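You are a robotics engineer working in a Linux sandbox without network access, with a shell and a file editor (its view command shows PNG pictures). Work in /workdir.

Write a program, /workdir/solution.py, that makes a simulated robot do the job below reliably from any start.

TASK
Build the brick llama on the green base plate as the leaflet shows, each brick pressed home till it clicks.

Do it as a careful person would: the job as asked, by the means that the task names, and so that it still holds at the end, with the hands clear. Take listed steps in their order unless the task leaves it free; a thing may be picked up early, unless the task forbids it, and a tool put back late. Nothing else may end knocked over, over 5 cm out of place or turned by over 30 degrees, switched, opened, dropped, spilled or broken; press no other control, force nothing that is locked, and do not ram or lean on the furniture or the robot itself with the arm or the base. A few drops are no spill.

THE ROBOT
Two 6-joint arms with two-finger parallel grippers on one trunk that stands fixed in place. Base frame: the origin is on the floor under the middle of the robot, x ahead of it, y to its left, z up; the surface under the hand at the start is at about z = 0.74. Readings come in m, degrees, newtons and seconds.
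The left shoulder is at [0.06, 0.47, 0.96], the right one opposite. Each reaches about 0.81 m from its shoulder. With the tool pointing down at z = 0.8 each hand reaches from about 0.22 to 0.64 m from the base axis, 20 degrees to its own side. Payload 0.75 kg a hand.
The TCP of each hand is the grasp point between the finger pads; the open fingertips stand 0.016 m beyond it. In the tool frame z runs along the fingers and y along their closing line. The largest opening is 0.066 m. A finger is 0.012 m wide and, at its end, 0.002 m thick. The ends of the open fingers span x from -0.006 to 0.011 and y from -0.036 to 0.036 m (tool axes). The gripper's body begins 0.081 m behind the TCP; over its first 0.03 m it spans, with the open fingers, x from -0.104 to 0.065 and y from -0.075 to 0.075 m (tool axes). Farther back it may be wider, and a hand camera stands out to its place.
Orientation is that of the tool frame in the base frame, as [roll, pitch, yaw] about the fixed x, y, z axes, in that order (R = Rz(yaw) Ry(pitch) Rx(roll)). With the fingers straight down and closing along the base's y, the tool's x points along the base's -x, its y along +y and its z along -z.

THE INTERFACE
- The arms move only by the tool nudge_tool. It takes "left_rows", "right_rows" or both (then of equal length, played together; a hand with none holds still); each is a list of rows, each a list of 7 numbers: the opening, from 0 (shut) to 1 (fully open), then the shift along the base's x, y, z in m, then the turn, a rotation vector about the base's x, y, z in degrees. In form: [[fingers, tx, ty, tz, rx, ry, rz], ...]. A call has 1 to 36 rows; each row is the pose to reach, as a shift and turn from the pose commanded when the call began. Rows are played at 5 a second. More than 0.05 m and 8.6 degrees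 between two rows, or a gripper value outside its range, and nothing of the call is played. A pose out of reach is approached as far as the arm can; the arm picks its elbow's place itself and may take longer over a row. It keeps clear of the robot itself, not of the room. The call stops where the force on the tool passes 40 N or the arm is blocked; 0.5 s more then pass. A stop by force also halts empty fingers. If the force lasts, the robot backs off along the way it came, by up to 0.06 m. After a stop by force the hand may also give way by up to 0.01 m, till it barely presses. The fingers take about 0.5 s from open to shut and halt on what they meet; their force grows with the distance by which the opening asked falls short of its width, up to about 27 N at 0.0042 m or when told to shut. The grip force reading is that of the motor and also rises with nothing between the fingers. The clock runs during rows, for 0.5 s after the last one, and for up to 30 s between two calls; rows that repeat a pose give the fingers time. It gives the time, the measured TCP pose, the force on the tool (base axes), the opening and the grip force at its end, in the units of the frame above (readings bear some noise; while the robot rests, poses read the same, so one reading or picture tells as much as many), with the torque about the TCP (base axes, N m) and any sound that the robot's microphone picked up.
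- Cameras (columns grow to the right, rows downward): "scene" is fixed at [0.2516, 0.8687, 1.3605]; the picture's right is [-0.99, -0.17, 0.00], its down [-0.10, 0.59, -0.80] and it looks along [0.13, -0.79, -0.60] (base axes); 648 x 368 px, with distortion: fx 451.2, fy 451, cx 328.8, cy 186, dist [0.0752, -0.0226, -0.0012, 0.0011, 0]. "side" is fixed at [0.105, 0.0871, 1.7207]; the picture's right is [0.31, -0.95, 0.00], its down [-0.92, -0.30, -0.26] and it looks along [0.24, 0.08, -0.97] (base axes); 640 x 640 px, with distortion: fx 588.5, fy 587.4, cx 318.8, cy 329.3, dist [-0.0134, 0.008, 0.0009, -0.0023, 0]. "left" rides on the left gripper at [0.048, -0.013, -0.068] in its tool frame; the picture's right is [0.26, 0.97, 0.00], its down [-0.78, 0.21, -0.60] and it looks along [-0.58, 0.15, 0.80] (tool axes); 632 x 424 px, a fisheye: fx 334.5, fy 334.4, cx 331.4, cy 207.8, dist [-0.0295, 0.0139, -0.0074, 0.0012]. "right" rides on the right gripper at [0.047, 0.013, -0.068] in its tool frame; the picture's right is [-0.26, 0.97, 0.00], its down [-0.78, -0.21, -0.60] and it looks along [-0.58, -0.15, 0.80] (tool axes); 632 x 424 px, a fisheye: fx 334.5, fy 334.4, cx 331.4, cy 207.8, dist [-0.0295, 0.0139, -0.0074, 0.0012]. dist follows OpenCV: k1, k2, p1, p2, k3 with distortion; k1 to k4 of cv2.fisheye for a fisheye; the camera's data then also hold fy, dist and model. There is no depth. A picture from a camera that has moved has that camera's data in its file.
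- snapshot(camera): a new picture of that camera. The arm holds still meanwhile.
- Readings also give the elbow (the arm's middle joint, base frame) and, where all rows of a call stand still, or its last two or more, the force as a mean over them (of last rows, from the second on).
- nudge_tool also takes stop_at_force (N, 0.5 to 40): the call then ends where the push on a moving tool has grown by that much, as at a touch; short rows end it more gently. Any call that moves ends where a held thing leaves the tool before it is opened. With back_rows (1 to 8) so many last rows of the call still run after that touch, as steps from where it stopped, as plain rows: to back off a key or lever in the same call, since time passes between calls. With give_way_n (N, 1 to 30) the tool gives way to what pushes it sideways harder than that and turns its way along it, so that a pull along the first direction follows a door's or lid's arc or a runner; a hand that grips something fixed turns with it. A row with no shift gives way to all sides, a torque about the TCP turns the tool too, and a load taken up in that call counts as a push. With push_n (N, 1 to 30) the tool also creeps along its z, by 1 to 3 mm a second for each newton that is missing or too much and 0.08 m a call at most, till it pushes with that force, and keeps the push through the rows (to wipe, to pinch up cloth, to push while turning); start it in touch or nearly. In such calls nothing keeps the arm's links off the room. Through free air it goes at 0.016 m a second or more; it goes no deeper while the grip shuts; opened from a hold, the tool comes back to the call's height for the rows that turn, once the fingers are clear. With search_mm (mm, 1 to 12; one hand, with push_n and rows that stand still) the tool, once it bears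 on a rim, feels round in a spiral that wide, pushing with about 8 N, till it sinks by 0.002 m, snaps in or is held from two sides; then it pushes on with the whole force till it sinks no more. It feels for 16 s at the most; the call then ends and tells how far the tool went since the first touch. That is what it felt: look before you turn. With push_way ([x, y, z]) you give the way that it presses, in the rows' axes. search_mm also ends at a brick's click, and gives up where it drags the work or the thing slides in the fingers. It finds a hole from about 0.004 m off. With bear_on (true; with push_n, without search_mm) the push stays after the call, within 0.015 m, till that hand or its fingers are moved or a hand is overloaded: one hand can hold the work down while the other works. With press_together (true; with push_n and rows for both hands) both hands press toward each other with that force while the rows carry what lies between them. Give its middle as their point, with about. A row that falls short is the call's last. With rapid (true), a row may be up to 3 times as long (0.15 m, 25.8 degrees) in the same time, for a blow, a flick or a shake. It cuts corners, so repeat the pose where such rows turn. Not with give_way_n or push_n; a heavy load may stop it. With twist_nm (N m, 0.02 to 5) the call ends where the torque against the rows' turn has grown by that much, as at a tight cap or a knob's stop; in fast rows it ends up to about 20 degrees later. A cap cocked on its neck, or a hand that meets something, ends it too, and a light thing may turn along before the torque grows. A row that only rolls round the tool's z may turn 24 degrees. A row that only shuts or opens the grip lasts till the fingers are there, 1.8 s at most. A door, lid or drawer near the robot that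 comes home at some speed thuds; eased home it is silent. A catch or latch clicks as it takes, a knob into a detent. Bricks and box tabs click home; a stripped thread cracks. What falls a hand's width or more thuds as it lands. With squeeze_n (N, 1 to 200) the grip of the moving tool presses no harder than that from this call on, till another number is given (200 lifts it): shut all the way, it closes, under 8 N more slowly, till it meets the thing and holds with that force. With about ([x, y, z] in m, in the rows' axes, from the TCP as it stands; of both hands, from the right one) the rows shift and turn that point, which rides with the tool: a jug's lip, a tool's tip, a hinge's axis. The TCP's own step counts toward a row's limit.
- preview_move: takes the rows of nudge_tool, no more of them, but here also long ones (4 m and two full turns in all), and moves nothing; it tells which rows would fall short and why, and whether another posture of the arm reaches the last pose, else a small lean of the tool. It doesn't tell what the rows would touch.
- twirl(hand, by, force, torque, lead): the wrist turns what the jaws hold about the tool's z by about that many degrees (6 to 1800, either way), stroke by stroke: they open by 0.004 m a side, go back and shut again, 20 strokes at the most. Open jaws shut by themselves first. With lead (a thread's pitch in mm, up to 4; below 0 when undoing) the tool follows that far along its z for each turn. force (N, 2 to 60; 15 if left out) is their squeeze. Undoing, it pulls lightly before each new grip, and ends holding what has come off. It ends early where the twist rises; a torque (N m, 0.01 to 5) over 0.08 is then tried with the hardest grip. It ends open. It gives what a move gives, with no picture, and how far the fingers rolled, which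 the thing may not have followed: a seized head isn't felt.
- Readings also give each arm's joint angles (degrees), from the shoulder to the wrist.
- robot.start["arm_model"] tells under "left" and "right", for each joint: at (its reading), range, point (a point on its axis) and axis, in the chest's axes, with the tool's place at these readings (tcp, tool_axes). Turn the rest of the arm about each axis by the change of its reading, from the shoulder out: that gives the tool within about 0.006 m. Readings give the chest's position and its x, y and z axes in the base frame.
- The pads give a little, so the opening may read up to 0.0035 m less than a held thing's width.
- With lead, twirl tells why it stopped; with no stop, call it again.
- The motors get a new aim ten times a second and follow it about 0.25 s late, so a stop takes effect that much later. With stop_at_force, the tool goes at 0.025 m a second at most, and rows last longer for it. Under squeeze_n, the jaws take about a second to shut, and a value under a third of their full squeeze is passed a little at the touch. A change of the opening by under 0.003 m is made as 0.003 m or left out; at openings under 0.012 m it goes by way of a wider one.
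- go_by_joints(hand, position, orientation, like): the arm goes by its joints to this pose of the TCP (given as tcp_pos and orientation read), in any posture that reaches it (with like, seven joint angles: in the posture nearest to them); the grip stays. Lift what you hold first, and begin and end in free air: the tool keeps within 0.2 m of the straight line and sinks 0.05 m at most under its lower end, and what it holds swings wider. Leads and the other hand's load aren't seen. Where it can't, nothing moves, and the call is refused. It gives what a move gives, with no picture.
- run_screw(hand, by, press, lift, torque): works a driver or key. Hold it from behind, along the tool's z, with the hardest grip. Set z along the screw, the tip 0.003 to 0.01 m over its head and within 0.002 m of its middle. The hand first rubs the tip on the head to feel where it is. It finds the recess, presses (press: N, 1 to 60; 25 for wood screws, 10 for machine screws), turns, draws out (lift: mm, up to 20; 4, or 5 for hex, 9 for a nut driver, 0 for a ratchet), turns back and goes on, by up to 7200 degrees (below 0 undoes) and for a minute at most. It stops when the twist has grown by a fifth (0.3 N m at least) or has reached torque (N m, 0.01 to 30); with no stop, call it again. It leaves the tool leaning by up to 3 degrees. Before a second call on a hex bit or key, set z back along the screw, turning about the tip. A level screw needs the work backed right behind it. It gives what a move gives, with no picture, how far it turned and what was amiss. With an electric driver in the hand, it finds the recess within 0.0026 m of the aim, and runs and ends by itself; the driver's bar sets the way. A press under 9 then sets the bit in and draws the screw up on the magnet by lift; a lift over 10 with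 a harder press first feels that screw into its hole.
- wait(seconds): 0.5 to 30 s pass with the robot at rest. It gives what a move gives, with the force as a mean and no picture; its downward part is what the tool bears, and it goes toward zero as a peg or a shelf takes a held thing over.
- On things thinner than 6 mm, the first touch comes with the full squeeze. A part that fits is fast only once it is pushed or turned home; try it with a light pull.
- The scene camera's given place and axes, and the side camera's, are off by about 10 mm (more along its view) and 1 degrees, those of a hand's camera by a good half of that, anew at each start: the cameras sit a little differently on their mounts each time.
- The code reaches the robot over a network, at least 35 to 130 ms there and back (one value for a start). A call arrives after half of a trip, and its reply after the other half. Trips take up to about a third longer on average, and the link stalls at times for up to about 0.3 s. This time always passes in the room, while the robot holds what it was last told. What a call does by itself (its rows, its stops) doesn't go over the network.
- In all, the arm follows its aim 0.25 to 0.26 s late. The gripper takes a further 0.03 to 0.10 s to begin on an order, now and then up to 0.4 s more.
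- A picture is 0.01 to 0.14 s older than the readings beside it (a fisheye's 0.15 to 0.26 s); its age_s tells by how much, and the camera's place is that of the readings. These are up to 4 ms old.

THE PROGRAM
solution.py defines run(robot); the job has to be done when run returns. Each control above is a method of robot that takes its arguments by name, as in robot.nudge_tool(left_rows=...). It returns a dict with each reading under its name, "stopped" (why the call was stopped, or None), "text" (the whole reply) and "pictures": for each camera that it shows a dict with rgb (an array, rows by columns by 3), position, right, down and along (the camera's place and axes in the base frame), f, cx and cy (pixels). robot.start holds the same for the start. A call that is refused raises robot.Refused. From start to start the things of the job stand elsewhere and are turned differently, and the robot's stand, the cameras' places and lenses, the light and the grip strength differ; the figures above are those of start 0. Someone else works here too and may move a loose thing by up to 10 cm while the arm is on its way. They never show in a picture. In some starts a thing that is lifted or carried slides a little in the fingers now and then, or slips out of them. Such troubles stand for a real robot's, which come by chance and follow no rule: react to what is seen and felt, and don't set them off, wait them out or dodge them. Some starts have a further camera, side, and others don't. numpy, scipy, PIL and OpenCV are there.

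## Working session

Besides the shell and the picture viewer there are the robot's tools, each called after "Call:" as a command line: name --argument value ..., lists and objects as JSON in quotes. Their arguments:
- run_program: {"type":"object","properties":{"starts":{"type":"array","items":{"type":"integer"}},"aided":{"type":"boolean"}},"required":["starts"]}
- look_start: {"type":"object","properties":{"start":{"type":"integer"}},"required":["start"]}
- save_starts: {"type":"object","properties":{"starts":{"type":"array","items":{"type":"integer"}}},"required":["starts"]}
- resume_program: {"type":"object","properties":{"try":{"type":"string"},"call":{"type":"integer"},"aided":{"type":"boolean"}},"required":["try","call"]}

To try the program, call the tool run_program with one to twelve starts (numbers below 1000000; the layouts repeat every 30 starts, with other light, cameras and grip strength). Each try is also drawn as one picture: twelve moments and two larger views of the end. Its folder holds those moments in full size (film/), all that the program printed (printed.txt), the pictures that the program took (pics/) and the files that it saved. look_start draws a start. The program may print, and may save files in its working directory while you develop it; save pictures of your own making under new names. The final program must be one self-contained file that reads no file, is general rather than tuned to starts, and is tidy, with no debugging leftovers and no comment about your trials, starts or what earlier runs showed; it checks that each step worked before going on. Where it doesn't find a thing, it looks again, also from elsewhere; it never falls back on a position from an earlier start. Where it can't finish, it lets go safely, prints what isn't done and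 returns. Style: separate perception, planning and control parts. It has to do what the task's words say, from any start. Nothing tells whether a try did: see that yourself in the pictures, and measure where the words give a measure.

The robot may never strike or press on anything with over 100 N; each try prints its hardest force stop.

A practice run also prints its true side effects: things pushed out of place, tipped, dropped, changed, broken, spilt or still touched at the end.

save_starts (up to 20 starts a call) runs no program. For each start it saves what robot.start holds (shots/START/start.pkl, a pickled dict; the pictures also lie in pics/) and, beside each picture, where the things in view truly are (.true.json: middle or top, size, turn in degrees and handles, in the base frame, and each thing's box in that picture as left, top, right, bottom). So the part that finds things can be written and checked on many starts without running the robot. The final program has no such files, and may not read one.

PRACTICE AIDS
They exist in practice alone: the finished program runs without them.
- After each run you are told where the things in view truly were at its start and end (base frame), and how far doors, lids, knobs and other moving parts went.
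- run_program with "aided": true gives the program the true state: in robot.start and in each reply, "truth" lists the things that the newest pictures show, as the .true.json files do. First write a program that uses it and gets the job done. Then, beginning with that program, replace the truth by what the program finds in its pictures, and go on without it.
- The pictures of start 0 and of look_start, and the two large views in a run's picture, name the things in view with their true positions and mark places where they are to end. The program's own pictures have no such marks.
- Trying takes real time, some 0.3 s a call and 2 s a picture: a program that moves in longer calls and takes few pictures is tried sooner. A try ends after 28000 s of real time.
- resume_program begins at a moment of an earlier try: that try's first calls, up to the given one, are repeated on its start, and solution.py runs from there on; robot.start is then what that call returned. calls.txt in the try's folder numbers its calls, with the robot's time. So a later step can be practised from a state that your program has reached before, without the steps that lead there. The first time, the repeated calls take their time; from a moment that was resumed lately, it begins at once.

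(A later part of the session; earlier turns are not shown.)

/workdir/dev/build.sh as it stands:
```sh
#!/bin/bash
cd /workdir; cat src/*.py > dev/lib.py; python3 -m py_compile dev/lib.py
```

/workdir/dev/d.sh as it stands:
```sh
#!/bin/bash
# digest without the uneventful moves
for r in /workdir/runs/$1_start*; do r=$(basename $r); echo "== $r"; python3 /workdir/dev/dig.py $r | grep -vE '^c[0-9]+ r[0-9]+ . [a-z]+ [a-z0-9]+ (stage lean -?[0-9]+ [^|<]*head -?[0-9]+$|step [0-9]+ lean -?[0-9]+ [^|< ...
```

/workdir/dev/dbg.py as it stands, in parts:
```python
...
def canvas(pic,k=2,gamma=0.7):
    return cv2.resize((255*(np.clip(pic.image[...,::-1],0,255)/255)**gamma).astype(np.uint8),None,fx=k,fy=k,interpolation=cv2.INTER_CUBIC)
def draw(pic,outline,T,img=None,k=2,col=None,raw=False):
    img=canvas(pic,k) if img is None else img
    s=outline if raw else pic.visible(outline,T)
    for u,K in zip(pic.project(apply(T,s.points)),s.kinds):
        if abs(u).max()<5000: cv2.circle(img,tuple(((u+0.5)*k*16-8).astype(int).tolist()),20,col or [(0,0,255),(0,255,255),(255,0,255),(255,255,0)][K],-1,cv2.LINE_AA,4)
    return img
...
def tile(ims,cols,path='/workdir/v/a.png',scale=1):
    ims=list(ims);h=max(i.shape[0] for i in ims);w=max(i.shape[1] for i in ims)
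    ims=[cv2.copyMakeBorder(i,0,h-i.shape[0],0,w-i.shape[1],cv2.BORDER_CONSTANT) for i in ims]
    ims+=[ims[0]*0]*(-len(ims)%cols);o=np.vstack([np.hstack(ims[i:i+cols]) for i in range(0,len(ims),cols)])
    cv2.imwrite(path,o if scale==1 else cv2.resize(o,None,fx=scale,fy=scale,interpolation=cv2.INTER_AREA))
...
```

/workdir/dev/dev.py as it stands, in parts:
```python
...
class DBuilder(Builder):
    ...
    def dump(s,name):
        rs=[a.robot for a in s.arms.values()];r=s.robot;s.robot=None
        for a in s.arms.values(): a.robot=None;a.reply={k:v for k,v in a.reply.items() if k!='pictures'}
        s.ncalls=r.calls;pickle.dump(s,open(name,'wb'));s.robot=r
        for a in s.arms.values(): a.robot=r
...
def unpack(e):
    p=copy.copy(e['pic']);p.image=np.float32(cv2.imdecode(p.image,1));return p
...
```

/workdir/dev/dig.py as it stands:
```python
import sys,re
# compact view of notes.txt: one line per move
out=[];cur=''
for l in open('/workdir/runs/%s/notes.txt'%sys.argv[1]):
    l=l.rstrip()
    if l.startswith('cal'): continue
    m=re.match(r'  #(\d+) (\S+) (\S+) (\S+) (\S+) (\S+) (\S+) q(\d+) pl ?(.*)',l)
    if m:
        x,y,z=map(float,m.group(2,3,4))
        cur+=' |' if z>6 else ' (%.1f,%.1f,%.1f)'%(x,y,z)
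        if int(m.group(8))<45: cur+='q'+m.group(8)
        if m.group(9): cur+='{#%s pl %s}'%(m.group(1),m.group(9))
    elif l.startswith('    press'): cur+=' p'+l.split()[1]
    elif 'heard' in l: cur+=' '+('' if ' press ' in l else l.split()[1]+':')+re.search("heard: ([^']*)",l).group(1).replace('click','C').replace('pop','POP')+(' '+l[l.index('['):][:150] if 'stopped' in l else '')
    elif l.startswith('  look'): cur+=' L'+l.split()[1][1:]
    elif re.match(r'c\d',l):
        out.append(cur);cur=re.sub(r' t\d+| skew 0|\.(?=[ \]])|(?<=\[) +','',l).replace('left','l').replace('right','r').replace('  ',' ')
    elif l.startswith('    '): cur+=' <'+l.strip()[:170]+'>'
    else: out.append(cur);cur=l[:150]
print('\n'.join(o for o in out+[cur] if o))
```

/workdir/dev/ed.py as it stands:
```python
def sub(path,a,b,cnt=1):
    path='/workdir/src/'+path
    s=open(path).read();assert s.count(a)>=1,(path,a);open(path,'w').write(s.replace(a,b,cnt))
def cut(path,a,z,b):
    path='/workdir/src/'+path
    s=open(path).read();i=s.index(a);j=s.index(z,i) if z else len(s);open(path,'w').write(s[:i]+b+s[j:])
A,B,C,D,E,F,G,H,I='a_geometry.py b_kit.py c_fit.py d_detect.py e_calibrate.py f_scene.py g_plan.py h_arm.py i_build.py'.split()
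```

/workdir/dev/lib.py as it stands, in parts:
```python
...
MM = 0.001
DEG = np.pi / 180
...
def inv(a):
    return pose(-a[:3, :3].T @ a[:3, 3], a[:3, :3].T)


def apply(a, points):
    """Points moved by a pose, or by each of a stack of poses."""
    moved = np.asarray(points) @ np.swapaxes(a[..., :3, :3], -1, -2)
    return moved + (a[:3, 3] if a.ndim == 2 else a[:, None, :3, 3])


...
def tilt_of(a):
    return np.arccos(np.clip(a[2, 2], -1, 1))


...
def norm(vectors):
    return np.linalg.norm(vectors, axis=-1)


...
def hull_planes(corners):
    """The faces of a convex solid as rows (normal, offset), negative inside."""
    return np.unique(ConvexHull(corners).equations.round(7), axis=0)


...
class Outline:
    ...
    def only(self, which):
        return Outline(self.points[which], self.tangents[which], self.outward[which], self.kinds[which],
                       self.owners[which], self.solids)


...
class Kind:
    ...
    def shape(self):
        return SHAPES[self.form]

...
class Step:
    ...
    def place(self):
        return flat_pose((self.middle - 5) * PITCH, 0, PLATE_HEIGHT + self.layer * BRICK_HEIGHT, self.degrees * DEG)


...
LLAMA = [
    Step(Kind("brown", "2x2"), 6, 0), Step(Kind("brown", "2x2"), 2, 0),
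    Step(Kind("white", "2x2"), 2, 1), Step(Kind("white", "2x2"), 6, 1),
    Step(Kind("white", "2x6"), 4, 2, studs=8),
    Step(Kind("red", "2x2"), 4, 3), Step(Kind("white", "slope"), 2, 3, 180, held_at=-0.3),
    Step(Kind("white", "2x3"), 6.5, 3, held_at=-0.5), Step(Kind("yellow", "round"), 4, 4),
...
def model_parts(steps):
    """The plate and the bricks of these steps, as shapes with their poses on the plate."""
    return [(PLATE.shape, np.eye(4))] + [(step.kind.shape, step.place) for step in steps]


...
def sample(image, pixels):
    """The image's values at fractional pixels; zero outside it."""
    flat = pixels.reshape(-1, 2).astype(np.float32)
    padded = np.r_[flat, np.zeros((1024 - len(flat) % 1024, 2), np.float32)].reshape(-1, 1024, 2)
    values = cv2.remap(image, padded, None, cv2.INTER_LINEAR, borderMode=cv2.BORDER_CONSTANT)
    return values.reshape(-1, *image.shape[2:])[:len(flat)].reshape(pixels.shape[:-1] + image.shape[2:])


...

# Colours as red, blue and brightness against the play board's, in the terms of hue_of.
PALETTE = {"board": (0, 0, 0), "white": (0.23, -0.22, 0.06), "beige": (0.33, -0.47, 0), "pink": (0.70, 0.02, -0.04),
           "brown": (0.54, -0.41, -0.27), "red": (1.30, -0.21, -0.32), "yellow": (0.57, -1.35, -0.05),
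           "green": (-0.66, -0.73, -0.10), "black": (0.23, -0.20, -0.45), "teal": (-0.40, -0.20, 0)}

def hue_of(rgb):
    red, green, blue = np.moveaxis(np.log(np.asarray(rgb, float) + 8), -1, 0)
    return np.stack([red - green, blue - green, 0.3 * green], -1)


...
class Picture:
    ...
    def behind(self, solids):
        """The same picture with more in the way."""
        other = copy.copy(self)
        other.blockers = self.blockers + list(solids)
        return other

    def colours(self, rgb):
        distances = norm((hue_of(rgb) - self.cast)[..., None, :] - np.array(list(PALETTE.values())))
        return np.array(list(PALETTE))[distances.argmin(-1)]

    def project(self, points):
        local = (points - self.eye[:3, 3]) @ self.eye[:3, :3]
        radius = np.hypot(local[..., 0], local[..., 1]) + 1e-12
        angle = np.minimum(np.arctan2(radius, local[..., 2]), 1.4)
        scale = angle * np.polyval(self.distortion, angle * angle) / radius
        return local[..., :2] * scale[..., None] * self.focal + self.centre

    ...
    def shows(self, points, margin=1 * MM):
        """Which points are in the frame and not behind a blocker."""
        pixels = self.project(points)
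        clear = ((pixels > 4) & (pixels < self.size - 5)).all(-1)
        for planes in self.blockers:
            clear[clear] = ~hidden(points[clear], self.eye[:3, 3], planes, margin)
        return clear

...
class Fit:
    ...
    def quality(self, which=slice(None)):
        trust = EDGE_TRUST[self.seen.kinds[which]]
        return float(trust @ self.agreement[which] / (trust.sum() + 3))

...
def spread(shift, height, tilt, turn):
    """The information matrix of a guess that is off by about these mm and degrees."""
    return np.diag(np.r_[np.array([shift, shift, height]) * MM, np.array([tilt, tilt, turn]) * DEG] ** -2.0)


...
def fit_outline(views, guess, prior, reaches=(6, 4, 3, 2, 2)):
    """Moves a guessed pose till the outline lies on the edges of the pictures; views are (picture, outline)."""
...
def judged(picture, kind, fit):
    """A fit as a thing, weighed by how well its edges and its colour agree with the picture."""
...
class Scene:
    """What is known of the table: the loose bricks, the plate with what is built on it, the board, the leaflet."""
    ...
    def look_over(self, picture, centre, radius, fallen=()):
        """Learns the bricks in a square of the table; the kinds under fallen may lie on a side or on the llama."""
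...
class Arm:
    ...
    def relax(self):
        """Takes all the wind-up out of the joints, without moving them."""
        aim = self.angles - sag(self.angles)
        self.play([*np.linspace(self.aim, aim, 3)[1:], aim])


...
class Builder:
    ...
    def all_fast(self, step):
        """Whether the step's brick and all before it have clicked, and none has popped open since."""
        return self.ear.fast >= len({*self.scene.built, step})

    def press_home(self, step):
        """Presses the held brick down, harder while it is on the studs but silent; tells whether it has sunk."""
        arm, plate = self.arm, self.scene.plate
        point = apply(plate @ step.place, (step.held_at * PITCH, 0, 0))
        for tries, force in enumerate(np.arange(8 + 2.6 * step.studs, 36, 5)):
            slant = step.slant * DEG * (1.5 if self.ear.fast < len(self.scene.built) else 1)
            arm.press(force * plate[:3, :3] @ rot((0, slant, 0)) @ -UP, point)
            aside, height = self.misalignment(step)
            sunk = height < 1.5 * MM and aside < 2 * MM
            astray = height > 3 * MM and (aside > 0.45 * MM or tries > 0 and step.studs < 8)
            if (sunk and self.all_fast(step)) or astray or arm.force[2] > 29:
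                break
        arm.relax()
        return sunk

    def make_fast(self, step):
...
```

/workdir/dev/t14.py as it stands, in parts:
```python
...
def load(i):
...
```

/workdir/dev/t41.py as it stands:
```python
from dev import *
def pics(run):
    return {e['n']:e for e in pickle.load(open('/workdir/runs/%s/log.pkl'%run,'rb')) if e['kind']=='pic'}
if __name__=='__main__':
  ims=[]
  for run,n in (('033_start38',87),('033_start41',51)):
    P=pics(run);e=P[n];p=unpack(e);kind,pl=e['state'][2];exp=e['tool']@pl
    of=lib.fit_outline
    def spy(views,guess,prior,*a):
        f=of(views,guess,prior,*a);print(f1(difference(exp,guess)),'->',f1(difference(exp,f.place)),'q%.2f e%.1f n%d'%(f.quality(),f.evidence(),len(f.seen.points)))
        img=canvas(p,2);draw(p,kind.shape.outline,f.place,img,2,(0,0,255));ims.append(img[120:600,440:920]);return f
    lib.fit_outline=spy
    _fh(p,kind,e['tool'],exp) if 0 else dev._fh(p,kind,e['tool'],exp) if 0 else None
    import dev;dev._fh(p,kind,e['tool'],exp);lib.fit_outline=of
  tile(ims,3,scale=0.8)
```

Call:
run_program --starts '[57,54,53,39]'

```text
start 57: the program ran to its end; ended at 1000 s after 424 calls; force stops 0; side effects: none; picture: runs/034_start57/film.png
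truly, at the start (base frame, m): green base plate middle [0.473, 0.105, 0.751], turned 16.0 degrees; brown two-by-two brick middle [0.627, -0.037, 0.758], turned -121.0 degrees; brown two-by-two brick middle [0.519, -0.005, 0.758], turned -169.0 degrees; white two-by-two brick middle [0.603, -0.137, 0.758], turned 175.0 degrees; white two-by-two brick middle [0.434, -0.18, 0.758], turned 43.0 degrees; white two-by-six brick middle [0.554, 0.242, 0.758], turned 88.0 degrees; white two-by-two sloped brick middle [0.599, 0.119, 0.758], turned -136.0 degrees; red two-by-two brick middle [0.605, 0.27, 0.758], turned -180.0 degrees; white two-by-three brick middle [0.618, 0.031, 0.758], turned -18.0 degrees; yellow round brick middle [0.34, -0.196, 0.758], turned 161.0 degrees; pink two-by-two brick middle [0.653, 0.2, 0.758], turned 20.0 degrees; white two-by-two brick middle [0.418, 0.205, 0.758], turned -136.0 degrees; beige two-by-three brick middle [0.374, -0.004, 0.758], turned 114.0 degrees; white two-by-two sloped brick middle [0.423, 0.308, 0.756], turned -81.0 degrees; brown one-by-two brick middle [0.347, 0.064, 0.758], turned 113.0 degrees; folded teal t-shirt middle [0.505, -0.339, 0.771], turned -89.0 degrees
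truly, at the end (base frame, m): green base plate middle [0.476, 0.1, 0.751], turned 17.0 degrees; brown two-by-two brick middle [0.521, 0.114, 0.764], turned -73.0 degrees; brown two-by-two brick middle [0.46, 0.095, 0.764], turned 17.0 degrees; white two-by-two brick middle [0.445, 0.09, 0.86], turned 107.0 degrees; white two-by-two brick middle [0.46, 0.095, 0.783], turned -163.0 degrees; white two-by-six brick middle [0.491, 0.105, 0.803], turned -163.0 degrees; white two-by-two sloped brick middle [0.429, 0.086, 0.899], turned -163.0 degrees; red two-by-two brick middle [0.491, 0.105, 0.822], turned 107.0 degrees; white two-by-three brick middle [0.452, 0.093, 0.822], turned 17.0 degrees; yellow round brick middle [0.491, 0.105, 0.841], turned -73.0 degrees; pink two-by-two brick middle [0.445, 0.09, 0.841], turned -73.0 degrees; white two-by-two brick middle [0.521, 0.114, 0.783], turned -163.0 degrees; beige two-by-three brick middle [0.437, 0.088, 0.879], turned 17.0 degrees; white two-by-two sloped brick middle [0.521, 0.114, 0.822], turned 17.0 degrees; brown one-by-two brick middle [0.452, 0.093, 0.899], turned -73.0 degrees; folded teal t-shirt middle [0.505, -0.339, 0.771], turned -89.0 degrees
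moves 22 pics 108 pops 0 looks 8 real 1104
DONE 14

start 54: the program ran to its end; ended at 808 s after 371 calls; force stops 0; side effects: none; picture: runs/034_start54/film.png
truly, at the start (base frame, m): green base plate middle [0.512, 0.189, 0.751], turned -98.0 degrees; brown two-by-two brick middle [0.615, 0.29, 0.758], turned -116.0 degrees; brown two-by-two brick middle [0.5, -0.062, 0.758], turned -88.0 degrees; white two-by-two brick middle [0.65, 0.224, 0.758], turned -103.0 degrees; white two-by-two brick middle [0.329, -0.039, 0.758], turned 128.0 degrees; white two-by-six brick middle [0.637, 0.371, 0.758], turned -26.0 degrees; white two-by-two sloped brick middle [0.347, 0.12, 0.758], turned 91.0 degrees; red two-by-two brick middle [0.643, 0.164, 0.758], turned -60.0 degrees; white two-by-three brick middle [0.63, -0.005, 0.758], turned 11.0 degrees; yellow round brick middle [0.429, 0.027, 0.758], turned 1.0 degrees; pink two-by-two brick middle [0.624, 0.102, 0.758], turned 58.0 degrees; white two-by-two brick middle [0.428, 0.201, 0.758], turned -4.0 degrees; beige two-by-three brick middle [0.367, 0.238, 0.758], turned -16.0 degrees; white two-by-two sloped brick middle [0.393, 0.315, 0.758], turned 76.0 degrees; brown one-by-two brick middle [0.329, 0.359, 0.758], turned 122.0 degrees; tennis ball middle [0.564, 0.525, 0.778], turned 106.0 degrees
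truly, at the end (base frame, m): green base plate middle [0.511, 0.187, 0.751], turned -98.0 degrees; brown two-by-two brick middle [0.514, 0.203, 0.764], turned -98.0 degrees; brown two-by-two brick middle [0.504, 0.14, 0.764], turned 82.0 degrees; white two-by-two brick middle [0.516, 0.219, 0.86], turned -98.0 degrees; white two-by-two brick middle [0.514, 0.203, 0.783], turned 172.0 degrees; white two-by-six brick middle [0.509, 0.171, 0.802], turned -98.0 degrees; white two-by-two sloped brick middle [0.518, 0.235, 0.898], turned 82.0 degrees; red two-by-two brick middle [0.509, 0.171, 0.822], turned -8.0 degrees; white two-by-three brick middle [0.515, 0.211, 0.822], turned 82.0 degrees; yellow round brick middle [0.509, 0.171, 0.841], turned -8.0 degrees; pink two-by-two brick middle [0.516, 0.219, 0.841], turned 172.0 degrees; white two-by-two brick middle [0.504, 0.14, 0.783], turned -8.0 degrees; beige two-by-three brick middle [0.517, 0.227, 0.879], turned -98.0 degrees; white two-by-two sloped brick middle [0.504, 0.14, 0.822], turned -98.0 degrees; brown one-by-two brick middle [0.515, 0.212, 0.899], turned 172.0 degrees; tennis ball middle [0.564, 0.525, 0.778], turned 106.0 degrees
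moves 19 pics 97 pops 1 looks 2 real 915
DONE 14

start 53: the program ran to its end; ended at 944 s after 417 calls; force stops 0; side effects: none; picture: runs/034_start53/film.png
truly, at the start (base frame, m): green base plate middle [0.599, -0.075, 0.751], turned 105.0 degrees; brown two-by-two brick middle [0.461, 0.021, 0.758], turned -3.0 degrees; brown two-by-two brick middle [0.301, -0.025, 0.758], turned -17.0 degrees; white two-by-two brick middle [0.559, -0.194, 0.758], turned -92.0 degrees; white two-by-two brick middle [0.316, -0.203, 0.758], turned -121.0 degrees; white two-by-six brick middle [0.558, 0.148, 0.758], turned -108.0 degrees; white two-by-two sloped brick middle [0.348, 0.113, 0.758], turned -30.0 degrees; red two-by-two brick middle [0.599, 0.24, 0.758], turned 95.0 degrees; white two-by-three brick middle [0.444, -0.082, 0.758], turned -9.0 degrees; yellow round brick middle [0.359, -0.064, 0.758], turned -140.0 degrees; pink two-by-two brick middle [0.291, 0.052, 0.758], turned -125.0 degrees; white two-by-two brick middle [0.496, 0.088, 0.758], turned 176.0 degrees; beige two-by-three brick middle [0.454, -0.229, 0.758], turned -112.0 degrees; white two-by-two sloped brick middle [0.359, 0.046, 0.758], turned -56.0 degrees; brown one-by-two brick middle [0.442, 0.15, 0.758], turned 144.0 degrees; folded teal t-shirt middle [0.455, -0.39, 0.771], turned -89.0 degrees
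truly, at the end (base frame, m): green base plate middle [0.414, -0.142, 0.751], turned -16.0 degrees; brown two-by-two brick middle [0.46, -0.155, 0.764], turned 74.0 degrees; brown two-by-two brick middle [0.398, -0.137, 0.764], turned 74.0 degrees; white two-by-two brick middle [0.398, -0.137, 0.783], turned -16.0 degrees; white two-by-two brick middle [0.46, -0.155, 0.783], turned -106.0 degrees; white two-by-six brick middle [0.429, -0.146, 0.803], turned 164.0 degrees; white two-by-two sloped brick middle [0.368, -0.129, 0.899], turned 164.0 degrees; red two-by-two brick middle [0.429, -0.146, 0.822], turned 75.0 degrees; white two-by-three brick middle [0.391, -0.135, 0.822], turned -16.0 degrees; yellow round brick middle [0.429, -0.146, 0.841], turned -15.0 degrees; pink two-by-two brick middle [0.383, -0.133, 0.841], turned -106.0 degrees; white two-by-two brick middle [0.383, -0.133, 0.86], turned 164.0 degrees; beige two-by-three brick middle [0.375, -0.131, 0.879], turned 164.0 degrees; white two-by-two sloped brick middle [0.46, -0.155, 0.822], turned -16.0 degrees; brown one-by-two brick middle [0.391, -0.135, 0.899], turned 74.0 degrees; folded teal t-shirt middle [0.455, -0.39, 0.771], turned -89.0 degrees
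truly, parts that move: linen box right latch turns from 0 (shut) to 120 (open) degrees: 118 at the start, 118 to 118 on the way, 118 at the end
moves 22 pics 104 pops 0 looks 2 real 1042
DONE 14

start 39: the program ran to its end; ended at 919 s after 413 calls; force stops 0; side effects: none; picture: runs/034_start39/film.png
truly, at the start (base frame, m): green base plate middle [0.589, 0.12, 0.751], turned 5.0 degrees; brown two-by-two brick middle [0.624, 0.037, 0.758], turned -107.0 degrees; brown two-by-two brick middle [0.32, -0.083, 0.758], turned 1.0 degrees; white two-by-two brick middle [0.332, 0.035, 0.758], turned -51.0 degrees; white two-by-two brick middle [0.5, -0.11, 0.758], turned 126.0 degrees; white two-by-six brick middle [0.421, 0.366, 0.756], turned -166.0 degrees; white two-by-two sloped brick middle [0.488, 0.219, 0.758], turned 37.0 degrees; red two-by-two brick middle [0.414, 0.128, 0.758], turned -77.0 degrees; white two-by-three brick middle [0.469, 0.138, 0.758], turned 76.0 degrees; yellow round brick middle [0.553, -0.021, 0.758], turned -54.0 degrees; pink two-by-two brick middle [0.517, 0.3, 0.758], turned 157.0 degrees; white two-by-two brick middle [0.431, -0.026, 0.758], turned -2.0 degrees; beige two-by-three brick middle [0.607, -0.126, 0.758], turned 97.0 degrees; white two-by-two sloped brick middle [0.326, 0.208, 0.758], turned -44.0 degrees; brown one-by-two brick middle [0.328, 0.117, 0.758], turned 76.0 degrees; folded teal t-shirt middle [0.505, -0.29, 0.771], turned -89.0 degrees
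truly, at the end (base frame, m): green base plate middle [0.402, 0.077, 0.751], turned -90.0 degrees; brown two-by-two brick middle [0.402, 0.029, 0.764], turned 90.0 degrees; brown two-by-two brick middle [0.402, 0.093, 0.764], turned 0.0 degrees; white two-by-two brick middle [0.402, 0.029, 0.783], turned -90.0 degrees; white two-by-two brick middle [0.402, 0.109, 0.86], turned -90.0 degrees; white two-by-six brick middle [0.402, 0.061, 0.803], turned 90.0 degrees; white two-by-two sloped brick middle [0.403, 0.125, 0.898], turned 90.0 degrees; red two-by-two brick middle [0.402, 0.061, 0.822], turned -90.0 degrees; white two-by-three brick middle [0.402, 0.101, 0.822], turned 90.0 degrees; yellow round brick middle [0.402, 0.061, 0.841], turned 180.0 degrees; pink two-by-two brick middle [0.402, 0.109, 0.841], turned 90.0 degrees; white two-by-two brick middle [0.402, 0.093, 0.783], turned 0.0 degrees; beige two-by-three brick middle [0.402, 0.117, 0.879], turned -90.0 degrees; white two-by-two sloped brick middle [0.402, 0.029, 0.822], turned -90.0 degrees; brown one-by-two brick middle [0.402, 0.101, 0.899], turned 0.0 degrees; tennis ball middle [0.584, 0.475, 0.778], turned 88.0 degrees
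moves 23 pics 106 pops 0 looks 3 real 1057
DONE 14
```

```bash
cd /workdir; dev/d.sh 034
```

```text
== 034_start39
misfit 1.11 leaflet 0.708 missing [] n 14 plate (array([587.24, 121.07, 745.53]), np.float64(5.327576413303305))
c65 r338 l PLATE step 0 lean 24 [571 120] -> [400 101] head -90
c123 r461 l white 2x2 step 3 lean 16 [430 -25] -> [400 98] head -90 | (0.2,0.2,3.5){#28 pl -0.5 -0.9 1.0 0.0 0.1 0.1} C p18 (0.3,0.2,0.6)
c161 r539 l red 2x2 step 5 lean 0 [410 255] -> [401 63] head -90 <held #37 q0.70 moved -0.4 -0.2 -3.3 0.2 0.1 0.1> | (-1.1,0.2,4.0) (-0.1,0.0,3.3) C p18 (-0.0,0.1,-0.2)
c181 r578 l white slope step 6 lean 0 [325 207] -> [401 31] head -90 | (0.5,0.2,4.8) p18 (0.5,0.2,4.8) (-0.6,-0.1,1.9) C p18 (-0.7,-0.2,0.7)
c250 r717 l pink 2x2 step 9 lean 0 [514 301] -> [401 110] head -90 | (-0.1,-0.6,4.3) p18 (-0.2,-0.6,4.1) (0.0,-0.9,4.3) p18 (-0.0,-0.8,4.2) (-0.2,-0.9,4.1) p18 (-0.2,-1.0,4.1) (-0.1,-0.0,3.7) C p18 (-0.1,0.1,0.1)
c284 r786 r white 2x2 stage lean 8 [499 -109] -> [350 -75] head -150 <held #73 q0.59 moved 0.5 0.3 -2.4 -0.1 0.3 -0.0>
c295 r811 l white 2x2 step 10 lean 8 [350 -75] -> [401 110] head -90 | (-0.6,0.6,4.1) p18 (-0.7,0.5,4.0) (0.2,-0.0,3.8) C p18 (0.2,-0.0,0.0)
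c361 r949 l brown 1x2 step 12 lean 0 [350 210] -> [401 101] head -90
sweep c363 missing ['brown 1x2'] True L91
c365 r960 l brown 1x2 step 12 lean -8 [355 215] -> [401 101] head 0 <held #93 q0.58 moved 0.7 -0.4 2.6 -0.2 -0.6 0.4> | (-0.1,-0.7,3.7) p13 (-0.0,-0.6,4.0) (-0.1,0.2,2.9) C p13 (-0.1,0.1,-0.4)
DONE 14
== 034_start53
misfit 0.99 leaflet 0.680 missing [] n 14 plate (array([598.82, -75.49, 745.79]), np.float64(104.64963557960421))
c32 r229 r brown 2x2 step 0 lean -24 [300 -25] -> [603 -91] head -165 (0.9,-3.1,5.6) (-0.7,0.6,4.7) p18 (-0.8,0.4,4.1) (0.2,0.3,3.6) C p18 (0.3,0.1,0.2)
c57 r289 r PLATE step 0 lean 30 [603 -92] -> [400 -136] head -105
c89 r351 r white 2x2 step 2 lean 0 [316 -203] -> [461 -153] head 74 | (-0.1,-1.1,4.4) (0.4,-0.7,4.5) p18 (0.4,-0.6,4.3) (0.1,0.3,3.6) C p18 (0.1,0.3,0.2)
c114 r403 r white 2x2 step 3 lean 0 [559 -195] -> [398 -137] head 74 | (-0.4,-0.6,4.7) p18 (-0.5,-0.6,4.4) (-0.2,-0.1,4.2) C p18 (0.1,0.3,0.4)
c181 r551 r red 2x2 step 5 lean 8 [425  0] -> [428 -145] head 74
c378 r958 r white slope step 13 lean 0 [320 30] -> [367 -129] head 164 | (-0.6,-0.8,4.8) (0.4,-0.3,5.0) p18 (0.3,-0.4,4.9) (0.7,0.3,4.9) p18 (0.3,0.4,5.3) (0.5,0.3,5.0) p18 (-1.0,0.6,1.5) C p23 (-0.9,0.6,1.4) L103 L104
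DONE 14
== 034_start54
misfit 1.05 leaflet 0.716 missing [] n 14 plate (array([512.61, 192.8 , 745.86]), np.float64(82.59138592335493))
c176 r521 l white slope step 6 lean 0 [393 318] -> [505 145] head -98 | (0.6,-1.4,4.5) (1.0,1.4,4.4) (-0.0,0.9,4.4) p18 (0.1,1.1,4.1) (-0.4,-0.2,3.5) C p18 (-0.5,-0.4,0.2)
c215 r607 l white 2x3 step 7 lean 0 [350 15] -> [515 216] head -98
c218 r618 l white 2x3 step 7 lean 0 [341 27] -> [515 216] head -98 | (1.3,-0.1,4.4) (0.0,-1.3,4.3) (0.5,0.1,3.4) C p18 (0.6,0.3,0.2)
c336 r843 l white slope step 13 lean 0 [348 124] -> [519 240] head -98 | (0.9,-0.4,4.1) (0.2,1.0,3.8) p18 (0.2,0.9,3.8) (0.8,0.6,3.9) p18 (0.6,0.4,3.8) relax:C land:POP (0.0,0.1,-0.3){#94 pl -0.6 1.2 0.6 -0.1 0.1 -0.1} C p18 (0.0,0.1,-0.3) L96 L97
DONE 14
== 034_start57
misfit 1.21 leaflet 0.712 missing [] n 15 plate (array([471.15, 110.42, 746.13]), np.float64(16.844893659033254))
sweep c93 missing ['white 2x2', 'brown 1x2'] True L14 L15 L16 L17
c289 r828 l pink 2x2 step 9 lean 0 [575 255] -> [443 100] head -72 (0.1,0.1,5.7) (0.1,0.9,4.2) p18 (0.1,0.8,4.0) relax:C (0.2,-0.0,0.2){#73 pl 0.2 3.2 2.8 1.4 0.2 -0.1} p18 (0.1,-0.0,-0.1){#74 pl 0.1 -0.8 -2.3 -0.7 -0.2 -0.0}
c312 r872 r white 2x2 stage lean 24 [604 -131] -> [440 15] head 30 <held #76 q0.70 moved 1.8 0.7 1.1 0.1 -0.2 0.0>
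sweep c342 missing ['brown 1x2'] True L82 L83
c364 r981 l brown 1x2 step 12 lean 0 [345 68] -> [451 101] head 17 | (0.2,-0.7,3.7) p13 (0.2,-0.8,3.8) (0.8,0.4,3.7) p13 (0.8,0.4,3.7) (-1.3,0.9,3.6) (-0.0,0.1,3.4) p13 (-0.1,0.1,-0.1) C p18 (-0.2,0.1,-0.4)
DONE 14
```

```bash
cd /workdir && grep -n "1x2" runs/034_start39/notes.txt runs/034_start57/notes.txt | cut -c1-170; cat > dev/t43.py <<'EOF'
from t41 import *
def trace(run,kind):
    P=pics(run);prev=None
    for n,e in P.items():
        cur=[tuple((p[:2,3]*1e3).round())+(round(tilt_of(p)/DEG),) for k,p in e['state'][3] if str(k)==kind]
        if len(cur)!=len(prev or []) or prev is None or any(norm(np.subtract(a[:2],b[:2]))>4 for a,b in zip(sorted(cur),sorted(prev))): print(run,'before pic',n,np.array(cur).tolist(),'tool',(e['tool'][:3,3]*1e3).round())
        prev=cur
if __name__=='__main__': trace(sys.argv[1],sys.argv[2])
EOF
cd dev; python3 t43.py 034_start39 "brown 1x2"; python3 t43.py 034_start57 "brown 1x2"; python3 t43.py 034_start57 "white 2x2"
```

```text
runs/034_start39/notes.txt:103:c351 t786 r923 left brown 1x2 stage lean -30 skew 20 [327. 117.] -> [350. 210.] head 50
runs/034_start39/notes.txt:104:c361 t812 r949 left brown 1x2 step 12 lean 0 skew 0 [350. 210.] -> [401. 101.] head -90
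runs/034_start39/notes.txt:105:sweep c363 missing ['brown 1x2'] True
runs/034_start39/notes.txt:106:  look #91 [350. 210.] missing ['brown 1x2'] True
runs/034_start39/notes.txt:107:c365 t825 r960 left brown 1x2 step 12 lean -8 skew 0 [355. 215.] -> [401. 101.] head 0
runs/034_start57/notes.txt:14:sweep c93 missing ['white 2x2', 'brown 1x2'] True
runs/034_start57/notes.txt:15:  look #14 [440.  15.] missing ['white 2x2', 'brown 1x2'] True
runs/034_start57/notes.txt:16:  look #15 [440.  15.] missing ['brown 1x2'] True
runs/034_start57/notes.txt:17:  look #16 [490.  20.] missing ['brown 1x2'] True
runs/034_start57/notes.txt:18:  look #17 [320.  20.] missing ['brown 1x2'] True
runs/034_start57/notes.txt:93:sweep c342 missing ['brown 1x2'] True
runs/034_start57/notes.txt:94:  look #82 [442.  99.] missing ['brown 1x2'] True
runs/034_start57/notes.txt:95:  look #83 [442.  99.] missing ['brown 1x2'] True
runs/034_start57/notes.txt:102:c364 t886 r981 left brown 1x2 step 12 lean 0 skew 0 [345.  68.] -> [451. 101.] head 17
034_start39 before pic 1 [[326.0, 117.0, 2.0]] tool [414. 126. 829.]
034_start39 before pic 89 [] tool [358. 219. 807.]
034_start39 before pic 90 [[350.0, 210.0, 0.0]] tool [347. 214. 830.]
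034_start39 before pic 91 [] tool [346. 202. 887.]
034_start39 before pic 92 [[355.0, 215.0, 2.0]] tool [363. 229. 828.]
034_start39 before pic 93 [] tool [408. 100. 952.]
034_start57 before pic 1 [[346.0, 68.0, 0.0]] tool [572.  53. 812.]
034_start57 before pic 14 [] tool [378.  24. 876.]
034_start57 before pic 18 [[346.0, 67.0, 0.0], [433.0, 103.0, 91.0]] tool [437.  37. 830.]
034_start57 before pic 30 [[346.0, 67.0, 0.0]] tool [438.  17. 833.]
034_start57 before pic 78 [] tool [410.  87. 915.]
034_start57 before pic 84 [[345.0, 68.0, 0.0]] tool [374.   0. 834.]
034_start57 before pic 90 [] tool [469. 142. 953.]
034_start57 before pic 1 [[415.0, 210.0, 0.0], [436.0, -176.0, 1.0], [604.0, -130.0, 1.0]] tool [572.  53. 812.]
034_start57 before pic 13 [[436.0, -176.0, 1.0], [415.0, 210.0, 1.0]] tool [440.   7. 808.]
034_start57 before pic 15 [[436.0, -176.0, 1.0], [415.0, 210.0, 1.0], [299.0, -118.0, 179.0]] tool [405.  -3. 884.]
034_start57 before pic 16 [[436.0, -176.0, 1.0], [415.0, 210.0, 1.0], [604.0, -131.0, 1.0], [299.0, -118.0, 179.0]] tool [426.  18. 871.]
034_start57 before pic 18 [[436.0, -176.0, 0.0], [414.0, 210.0, 1.0], [604.0, -131.0, 1.0]] tool [437.  37. 830.]
034_start57 before pic 24 [[436.0, -176.0, 0.0], [604.0, -131.0, 1.0]] tool [519. 124. 837.]
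034_start57 before pic 29 [[604.0, -131.0, 1.0]] tool [435.  11. 810.]
034_start57 before pic 30 [[604.0, -131.0, 1.0], [440.0, 15.0, 0.0]] tool [438.  17. 833.]
034_start57 before pic 31 [[604.0, -131.0, 1.0]] tool [423.  91. 836.]
034_start57 before pic 76 [] tool [440.  14. 815.]
034_start57 before pic 77 [[440.0, 15.0, 0.0]] tool [427.   6. 830.]
034_start57 before pic 78 [] tool [410.  87. 915.]
```

```bash
cd /workdir && cat > dev/t44.py <<'EOF'
from t41 import *
def loose_view(items,k=1,cols=3,scale=1,after=False):
    ims=[];cache={}
    for run,n in items:
        P=cache.setdefault(run,None) or pics(run);cache[run]=P;e=P[n];p=unpack(e);img=canvas(p,k)
        st=(P.get(n+1,e) if after else e)['state']
        for kind,pl in st[3]:
            if norm(pl[:3,3]-p.eye[:3,3])<0.35: draw(p,kind.shape.outline.only(kind.shape.outline.kinds==EDGE),pl,img,k,(0,0,255))
        cv2.putText(img,str(n),(5,30),0,1,(0,255,255),2);ims.append(img)
    tile(ims,cols,scale=scale)
if __name__=='__main__':
    loose_view([(a.split(':')[0],int(a.split(':')[1])) for a in sys.argv[2:]],after=sys.argv[1]=='after')
EOF
cd dev; python3 t44.py before 034_start57:13 034_start57:77 034_start39:90 034_start57:14 034_start57:17 034_start57:18
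```

```text
(no output)
```

View /workdir/v/a.png

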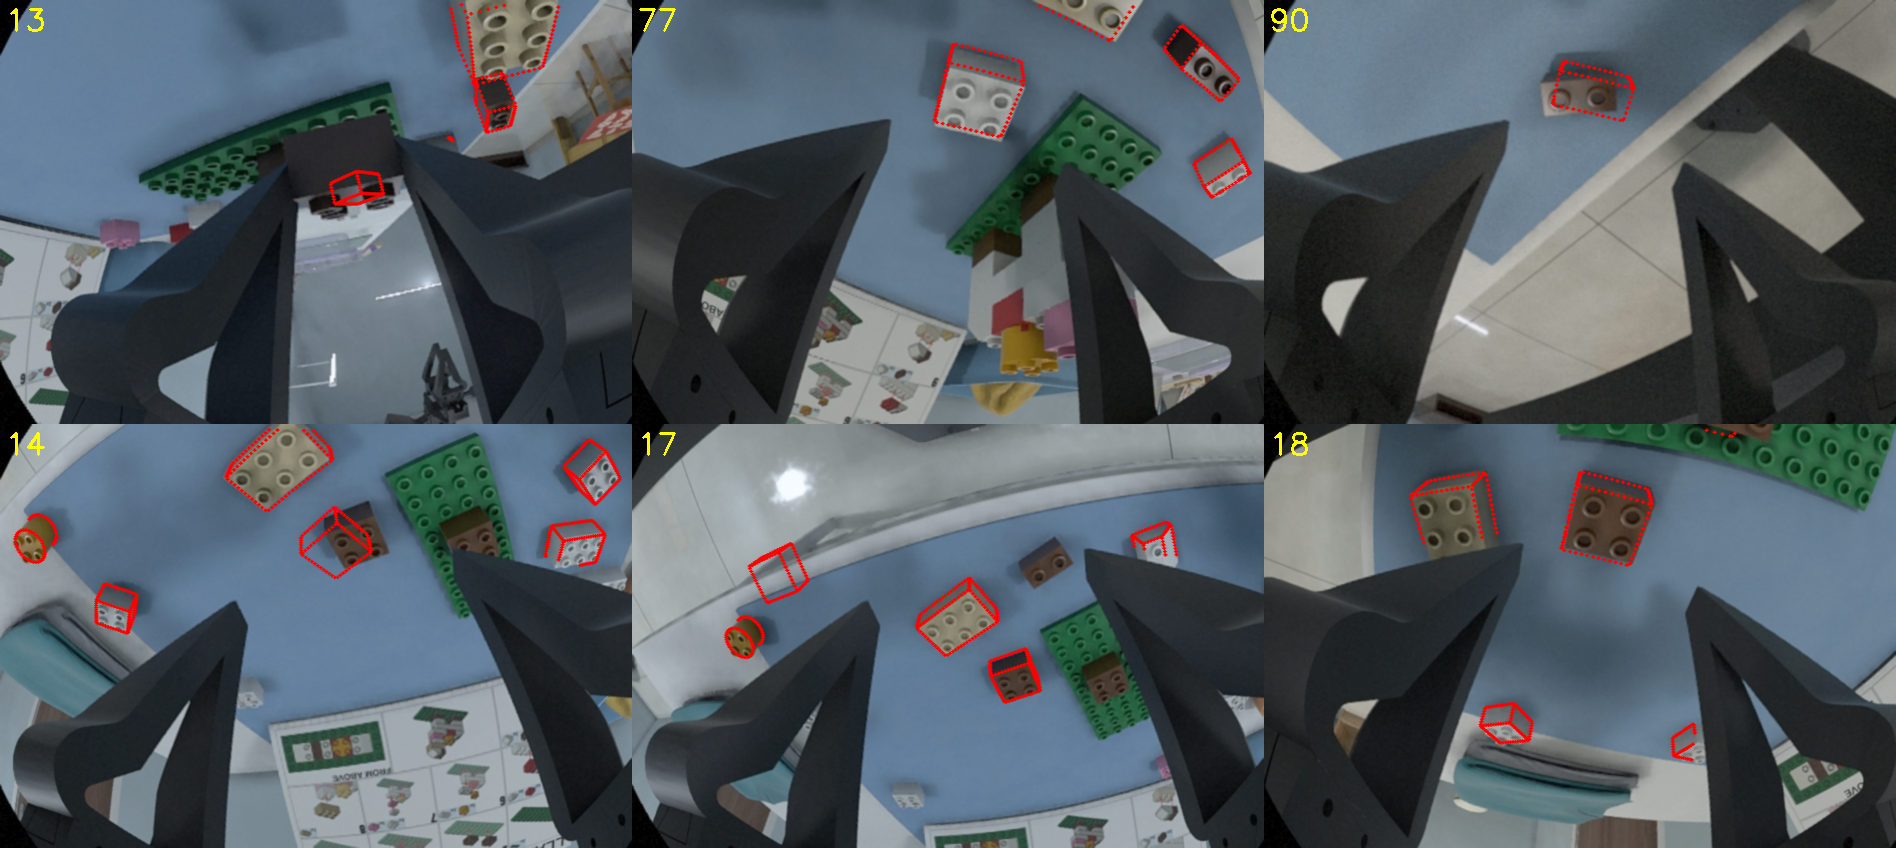

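```bash
cd /workdir && cat > dev/t45.py <<'EOF'
from t41 import *
rows=[]
for run in sys.argv[2:]:
    P=pics(run)
    for n,e in P.items():
        if e['state'][2] and n%3: continue
        p=unpack(e);pl,nb,ld,loose=e['state']
        p=p.behind(s.planes@inv(pl@T) for s,T in model_parts(LLAMA[:nb]))
        if ld: p=p.behind([hull_planes(apply(e['tool']@ld[1],ld[0].shape.box))])
        for kind,T in loose:
            fil=apply(T,kind.shape.filling)
            if tilt_of(T)>0.5 or norm(T[:3,3]-p.eye[:3,3])>0.3 or p.shows(fil).mean()<0.7: continue
            f=fit_outline([(p,kind.shape.outline)],T,spread(3,5,5,5),(6,4,3,2,2));t=judged(p,kind,f)
            if t.view<0.12: continue
            fil=apply(f.place,kind.shape.filling);h=hue_of(sample(p.image,p.project(fil[p.shows(fil)])))-p.cast
            rows.append((run,n,kind.colour,kind.form,f.quality(),t.quality,t.evidence,t.view,h))
pickle.dump(rows,open(sys.argv[1],'wb'))
EOF
cd dev; python3 t45.py c1.pkl 033_start32 033_start38 033_start41 033_start46 031_start5 & python3 t45.py c2.pkl 034_start39 034_start53 034_start54 034_start57 031_start13; wait
cat > t46.py <<'EOF'
from dev import *
R=pickle.load(open('c1.pkl','rb'))+pickle.load(open('c2.pkl','rb'))
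names=np.array(list(PALETTE));V=np.array(list(PALETTE.values()))
for c in ('white','beige','pink','brown','red','yellow'):
    S=[r for r in R if r[2]==c and r[4]>0.45];H=np.concatenate([r[8] for r in S])
    cl=names[norm(H[:,None]-V).argmin(1)];pur=[(names[norm(r[8][:,None]-V).argmin(1)]==c).mean() for r in S]
    print(c,len(S),'purity',np.percentile(pur,[1,5,10,25,50]),{k:round(v/len(cl),2) for k,v in Counter(cl.tolist()).most_common(4)})
    M=np.array([np.median(r[8],0) for r in S]);print('    medians',np.percentile(M,[1,10,50,90,99],axis=0).T.ravel())
print('edge q low',[(r[0][-2:],r[1],r[2],r[3],round(r[4],2),round(r[7],2)) for r in R if r[4]<0.3 and r[7]>0.35][:40])
import cv2
img=np.full((700,1000,3),255,np.uint8);col=dict(white=(128,128,128),beige=(0,160,160),pink=(255,0,255),brown=(0,60,120),red=(0,0,255),yellow=(0,220,255))
for r in R:
    if r[4]>0.45:
        m=np.median(r[8],0)
        cv2.circle(img,(int(100+m[0]*280),int(100-m[1]*380)),2,col[r[2]],-1);cv2.circle(img,(int(560+m[0]*280),int(200-m[2]*700)),2,col[r[2]],-1)
for k,m in PALETTE.items():
    cv2.putText(img,'+'+k,(int(95+m[0]*280),int(105-m[1]*380)),0,0.5,(0,0,0));cv2.putText(img,'+'+k,(int(555+m[0]*280),int(205-m[2]*700)),0,0.5,(0,0,0))
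cv2.imwrite('/workdir/v/a.png',img)
EOF
python3 t46.py
```

```text
white 354 purity [0.73 0.82 0.92 0.98 1.  ] {'white': 0.97, 'black': 0.02, 'board': 0.01, 'beige': 0.0}
    medians [ 0.17  0.21  0.23  0.24  0.24 -0.23 -0.22 -0.22 -0.2  -0.17 -0.13 -0.04  0.08  0.13  0.16]
beige 55 purity [0.5  0.73 0.77 0.89 0.96] {'beige': 0.92, 'white': 0.03, 'brown': 0.03, 'black': 0.02}
    medians [ 0.28  0.3   0.33  0.34  0.35 -0.5  -0.49 -0.47 -0.43 -0.36 -0.18 -0.13 -0.    0.04  0.07]
pink 61 purity [0.48 0.88 0.96 0.99 1.  ] {'pink': 0.97, 'red': 0.02, 'white': 0.01, 'black': 0.0}
    medians [ 0.58  0.66  0.7   0.74  0.93 -0.12  0.02  0.04  0.06  0.07 -0.27 -0.18 -0.08 -0.02  0.01]
brown 104 purity [0.2  0.43 0.44 0.66 0.83] {'brown': 0.81, 'black': 0.14, 'white': 0.04, 'beige': 0.01}
    medians [ 0.31  0.39  0.52  0.58  0.61 -0.54 -0.49 -0.41 -0.25 -0.13 -0.48 -0.37 -0.28 -0.22 -0.09]
red 32 purity [0.79 0.84 0.86 0.92 0.97] {'red': 0.95, 'pink': 0.05, 'brown': 0.0}
    medians [ 1.12  1.26  1.37  1.57  1.61 -0.26 -0.25 -0.21 -0.15 -0.1  -0.43 -0.39 -0.37 -0.31 -0.22]
yellow 48 purity [0.37 0.49 0.64 0.85 0.93] {'yellow': 0.87, 'beige': 0.1, 'brown': 0.03}
    medians [ 0.47  0.51  0.57  0.6   0.61 -2.01 -1.86 -1.38 -0.97 -0.71 -0.22 -0.14 -0.07 -0.03  0.01]
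edge q low [('32', 12, 'brown', '2x2', 0.11, np.float64(0.7)), ('32', 15, 'brown', '2x2', 0.21, np.float64(0.62)), ('32', 17, 'white', 'slope', 0.27, np.float64(0.8)), ('32', 21, 'white', '2x2', 0.17, np.float64(1.0)), ('32', 21, 'white', 'slope', 0.29, np.float64(0.59)), ('32', 30, 'brown', '2x2', 0.01, np.float64(0.56)), ('32', 51, 'brown', '2x2', 0.01, np.float64(0.38)), ('32', 53, 'brown', '2x2', 0.03, np.float64(0.52)), ('38', 66, 'pink', '2x2', 0.13, np.float64(0.95)), ('38', 72, 'white', '2x2', 0.25, np.float64(0.68)), ('38', 74, 'white', '2x2', 0.08, np.float64(0.94)), ('41', 49, 'white', '2x3', 0.03, np.float64(0.94)), ('41', 61, 'yellow', 'round', 0.19, np.float64(0.98)), ('46', 6, 'white', '2x6', 0.2, np.float64(0.53)), ('46', 64, 'pink', '2x2', 0.12, np.float64(0.95)), ('t5', 68, 'white', '2x2', 0.16, np.float64(0.96)), ('t5', 86, 'white', 'slope', 0.29, np.float64(0.83)), ('t5', 88, 'white', 'slope', 0.13, np.float64(0.94)), ('39', 1, 'red', '2x2', 0.02, np.float64(0.94)), ('39', 90, 'brown', '1x2', 0.19, np.float64(0.93)), ('53', 9, 'beige', '2x3', 0.28, np.float64(0.47)), ('53', 42, 'red', '2x2', 0.0, np.float64(0.91)), ('54', 12, 'brown', '2x2', 0.23, np.float64(0.99)), ('54', 22, 'yellow', 'round', 0.3, np.float64(0.67)), ('54', 50, 'yellow', 'round', 0.17, np.float64(0.83)), ('54', 50, 'white', '2x3', 0.11, np.float64(0.98)), ('57', 12, 'white', '2x2', 0.18, np.float64(0.78)), ('57', 12, 'brown', '2x2', 0.19, np.float64(0.62)), ('57', 14, 'brown', '2x2', 0.12, np.float64(0.66)), ('57', 15, 'white', 'slope', 0.15, np.float64(0.5))]
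```

View /workdir/v/a.png

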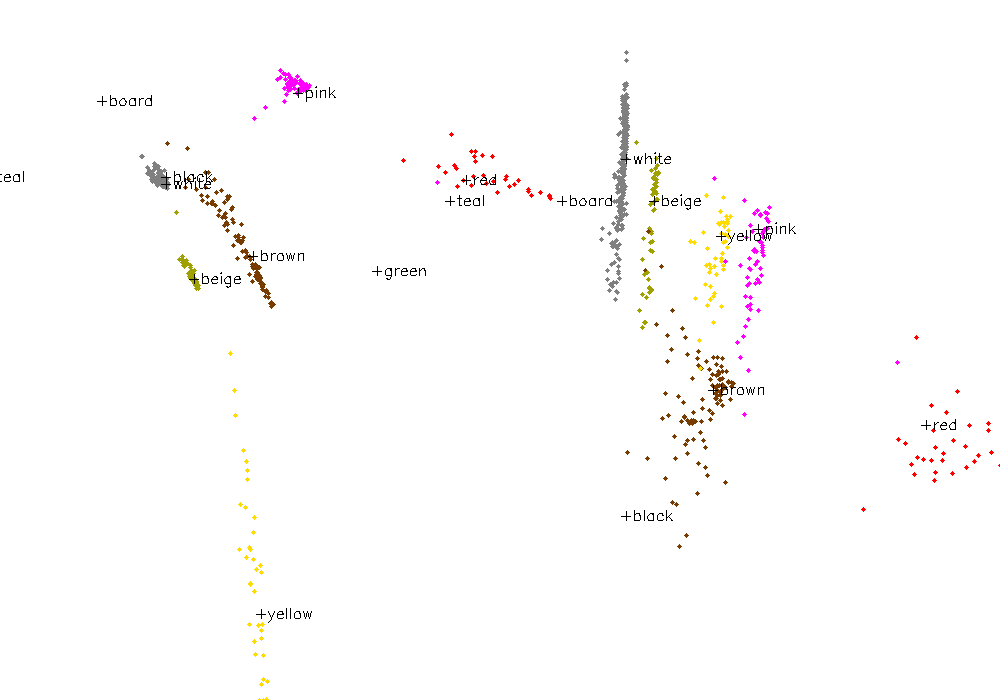

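```bash
cd /workdir && cat > /tmp/e3.py <<'EOF'
import sys; sys.path.insert(0,'/workdir/dev')
from ed import *
cut(C,"# Colours as red, blue","def hue_of(rgb):",'''# Colours as red, blue and brightness against the play board's, in the terms of hue_of: plain, in shade and in glare.
PALETTE = {"board": [(0, 0, 0)], "black": [(0.23, -0.20, -0.45)], "teal": [(-0.40, -0.20, 0)],
           "green": [(-0.66, -0.73, -0.10)], "red": [(1.30, -0.21, -0.32)],
           "white": [(0.23, -0.22, 0.06), (0.21, -0.20, -0.12)], "beige": [(0.33, -0.47, 0), (0.30, -0.43, -0.16)],
           "pink": [(0.70, 0.02, -0.04), (0.80, -0.02, -0.20)], "yellow": [(0.57, -1.35, -0.05), (0.50, -0.85, -0.08)],
           "brown": [(0.54, -0.41, -0.27), (0.37, -0.22, -0.38), (0.40, -0.24, -0.16)]}
COLOUR_NAMES = np.array([name for name, hues in PALETTE.items() for _ in hues])
COLOUR_HUES = np.concatenate(list(PALETTE.values()))


''')
sub(C,'''        distances = norm((hue_of(rgb) - self.cast)[..., None, :] - np.array(list(PALETTE.values())))
        return np.array(list(PALETTE))[distances.argmin(-1)]
''','''        return COLOUR_NAMES[norm((hue_of(rgb) - self.cast)[..., None, :] - COLOUR_HUES).argmin(-1)]
''')
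sub(I,'''        arm.relax()
        return sunk
''','''        arm.relax()
        return sunk or self.all_fast(step)
''')
sub(I,'''            if (sunk and self.all_fast(step)) or astray''','''            if (height < 2 * MM and self.all_fast(step)) or astray''')
EOF
python3 /tmp/e3.py && dev/build.sh && cd dev && sed -i 's/^names=.*/names=COLOUR_NAMES;V=COLOUR_HUES/; /^import cv2/,$d; /^print(.edge q/d; /medians/d' t46.py && python3 t46.py && cat > t47.py <<'EOF'
from t41 import *
def scene_at(e):
    sc=Scene();pl,nb,ld,loose=e['state'];sc.plate=pl;sc.built=LLAMA[:nb];sc.leaflet_x=0.7;return sc
def show(ts): return '; '.join('%s %s t%.0f q%.2f e%.0f v%.2f'%(t.kind,(t.place[:3,3]*1e3).round(),tilt_of(t.place)/DEG,t.quality,t.evidence,t.view) for t in ts)
if __name__=='__main__':
  for run,n,c,f in (('034_start39',90,(0.35,0.21),[]),('034_start57',77,(0.35,0.07),[]),('034_start57',14,(0.44,0.015),['white 2x2','brown 1x2']),('034_start57',17,(0.32,0.02),['brown 1x2'])):
    e=pics(run)[n];sc=scene_at(e);t=time.time()
    print(n,show(sc.look_over(unpack(e),np.array([*c,0.746]),0.17 if f else 0.08,[Kind(*k.split()) for k in f])),'%.1fs'%(time.time()-t))
EOF
python3 t47.py
```

```text
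white 354 purity [0.94 0.97 0.99 1.   1.  ] {'white': 0.99, 'black': 0.0, 'board': 0.0, 'beige': 0.0}
beige 55 purity [0.61 0.84 0.86 0.93 0.98] {'beige': 0.95, 'white': 0.04, 'black': 0.0, 'brown': 0.0}
pink 61 purity [0.52 0.88 0.96 1.   1.  ] {'pink': 0.97, 'red': 0.01, 'white': 0.01, 'brown': 0.01}
brown 104 purity [0.45 0.73 0.83 0.92 0.97] {'brown': 0.95, 'white': 0.03, 'black': 0.02, 'yellow': 0.0}
red 32 purity [0.65 0.73 0.8  0.88 0.93] {'red': 0.91, 'pink': 0.09, 'yellow': 0.0}
yellow 48 purity [0.59 0.76 0.97 0.97 1.  ] {'yellow': 0.97, 'beige': 0.03, 'brown': 0.0}
90 brown 1x2 [354. 214. 745.] t0 q0.53 e22 v0.93 0.5s
77 white slope [357. 156. 747.] t4 q0.66 e46 v0.48 0.7s
14 beige 2x3 [373.  -1. 746.] t0 q0.84 e108 v0.69; white 2x3 [481. 207. 748.] t0 q0.74 e87 v0.38; brown 2x2 [438.  30. 745.] t0 q0.78 e82 v0.67; white 2x2 [ 432. -171.  769.] t179 q0.51 e24 v0.39; white 2x2 [ 299. -118.  770.] t179 q0.53 e19 v0.55 5.5s
17 beige 2x3 [373.  -0. 747.] t0 q0.74 e100 v0.60; brown 2x2 [439.  30. 746.] t1 q0.69 e67 v0.53; brown 1x2 [346.  67. 747.] t0 q0.84 e59 v0.64; white slope [354. 156. 747.] t0 q0.69 e29 v0.15 5.5s
```

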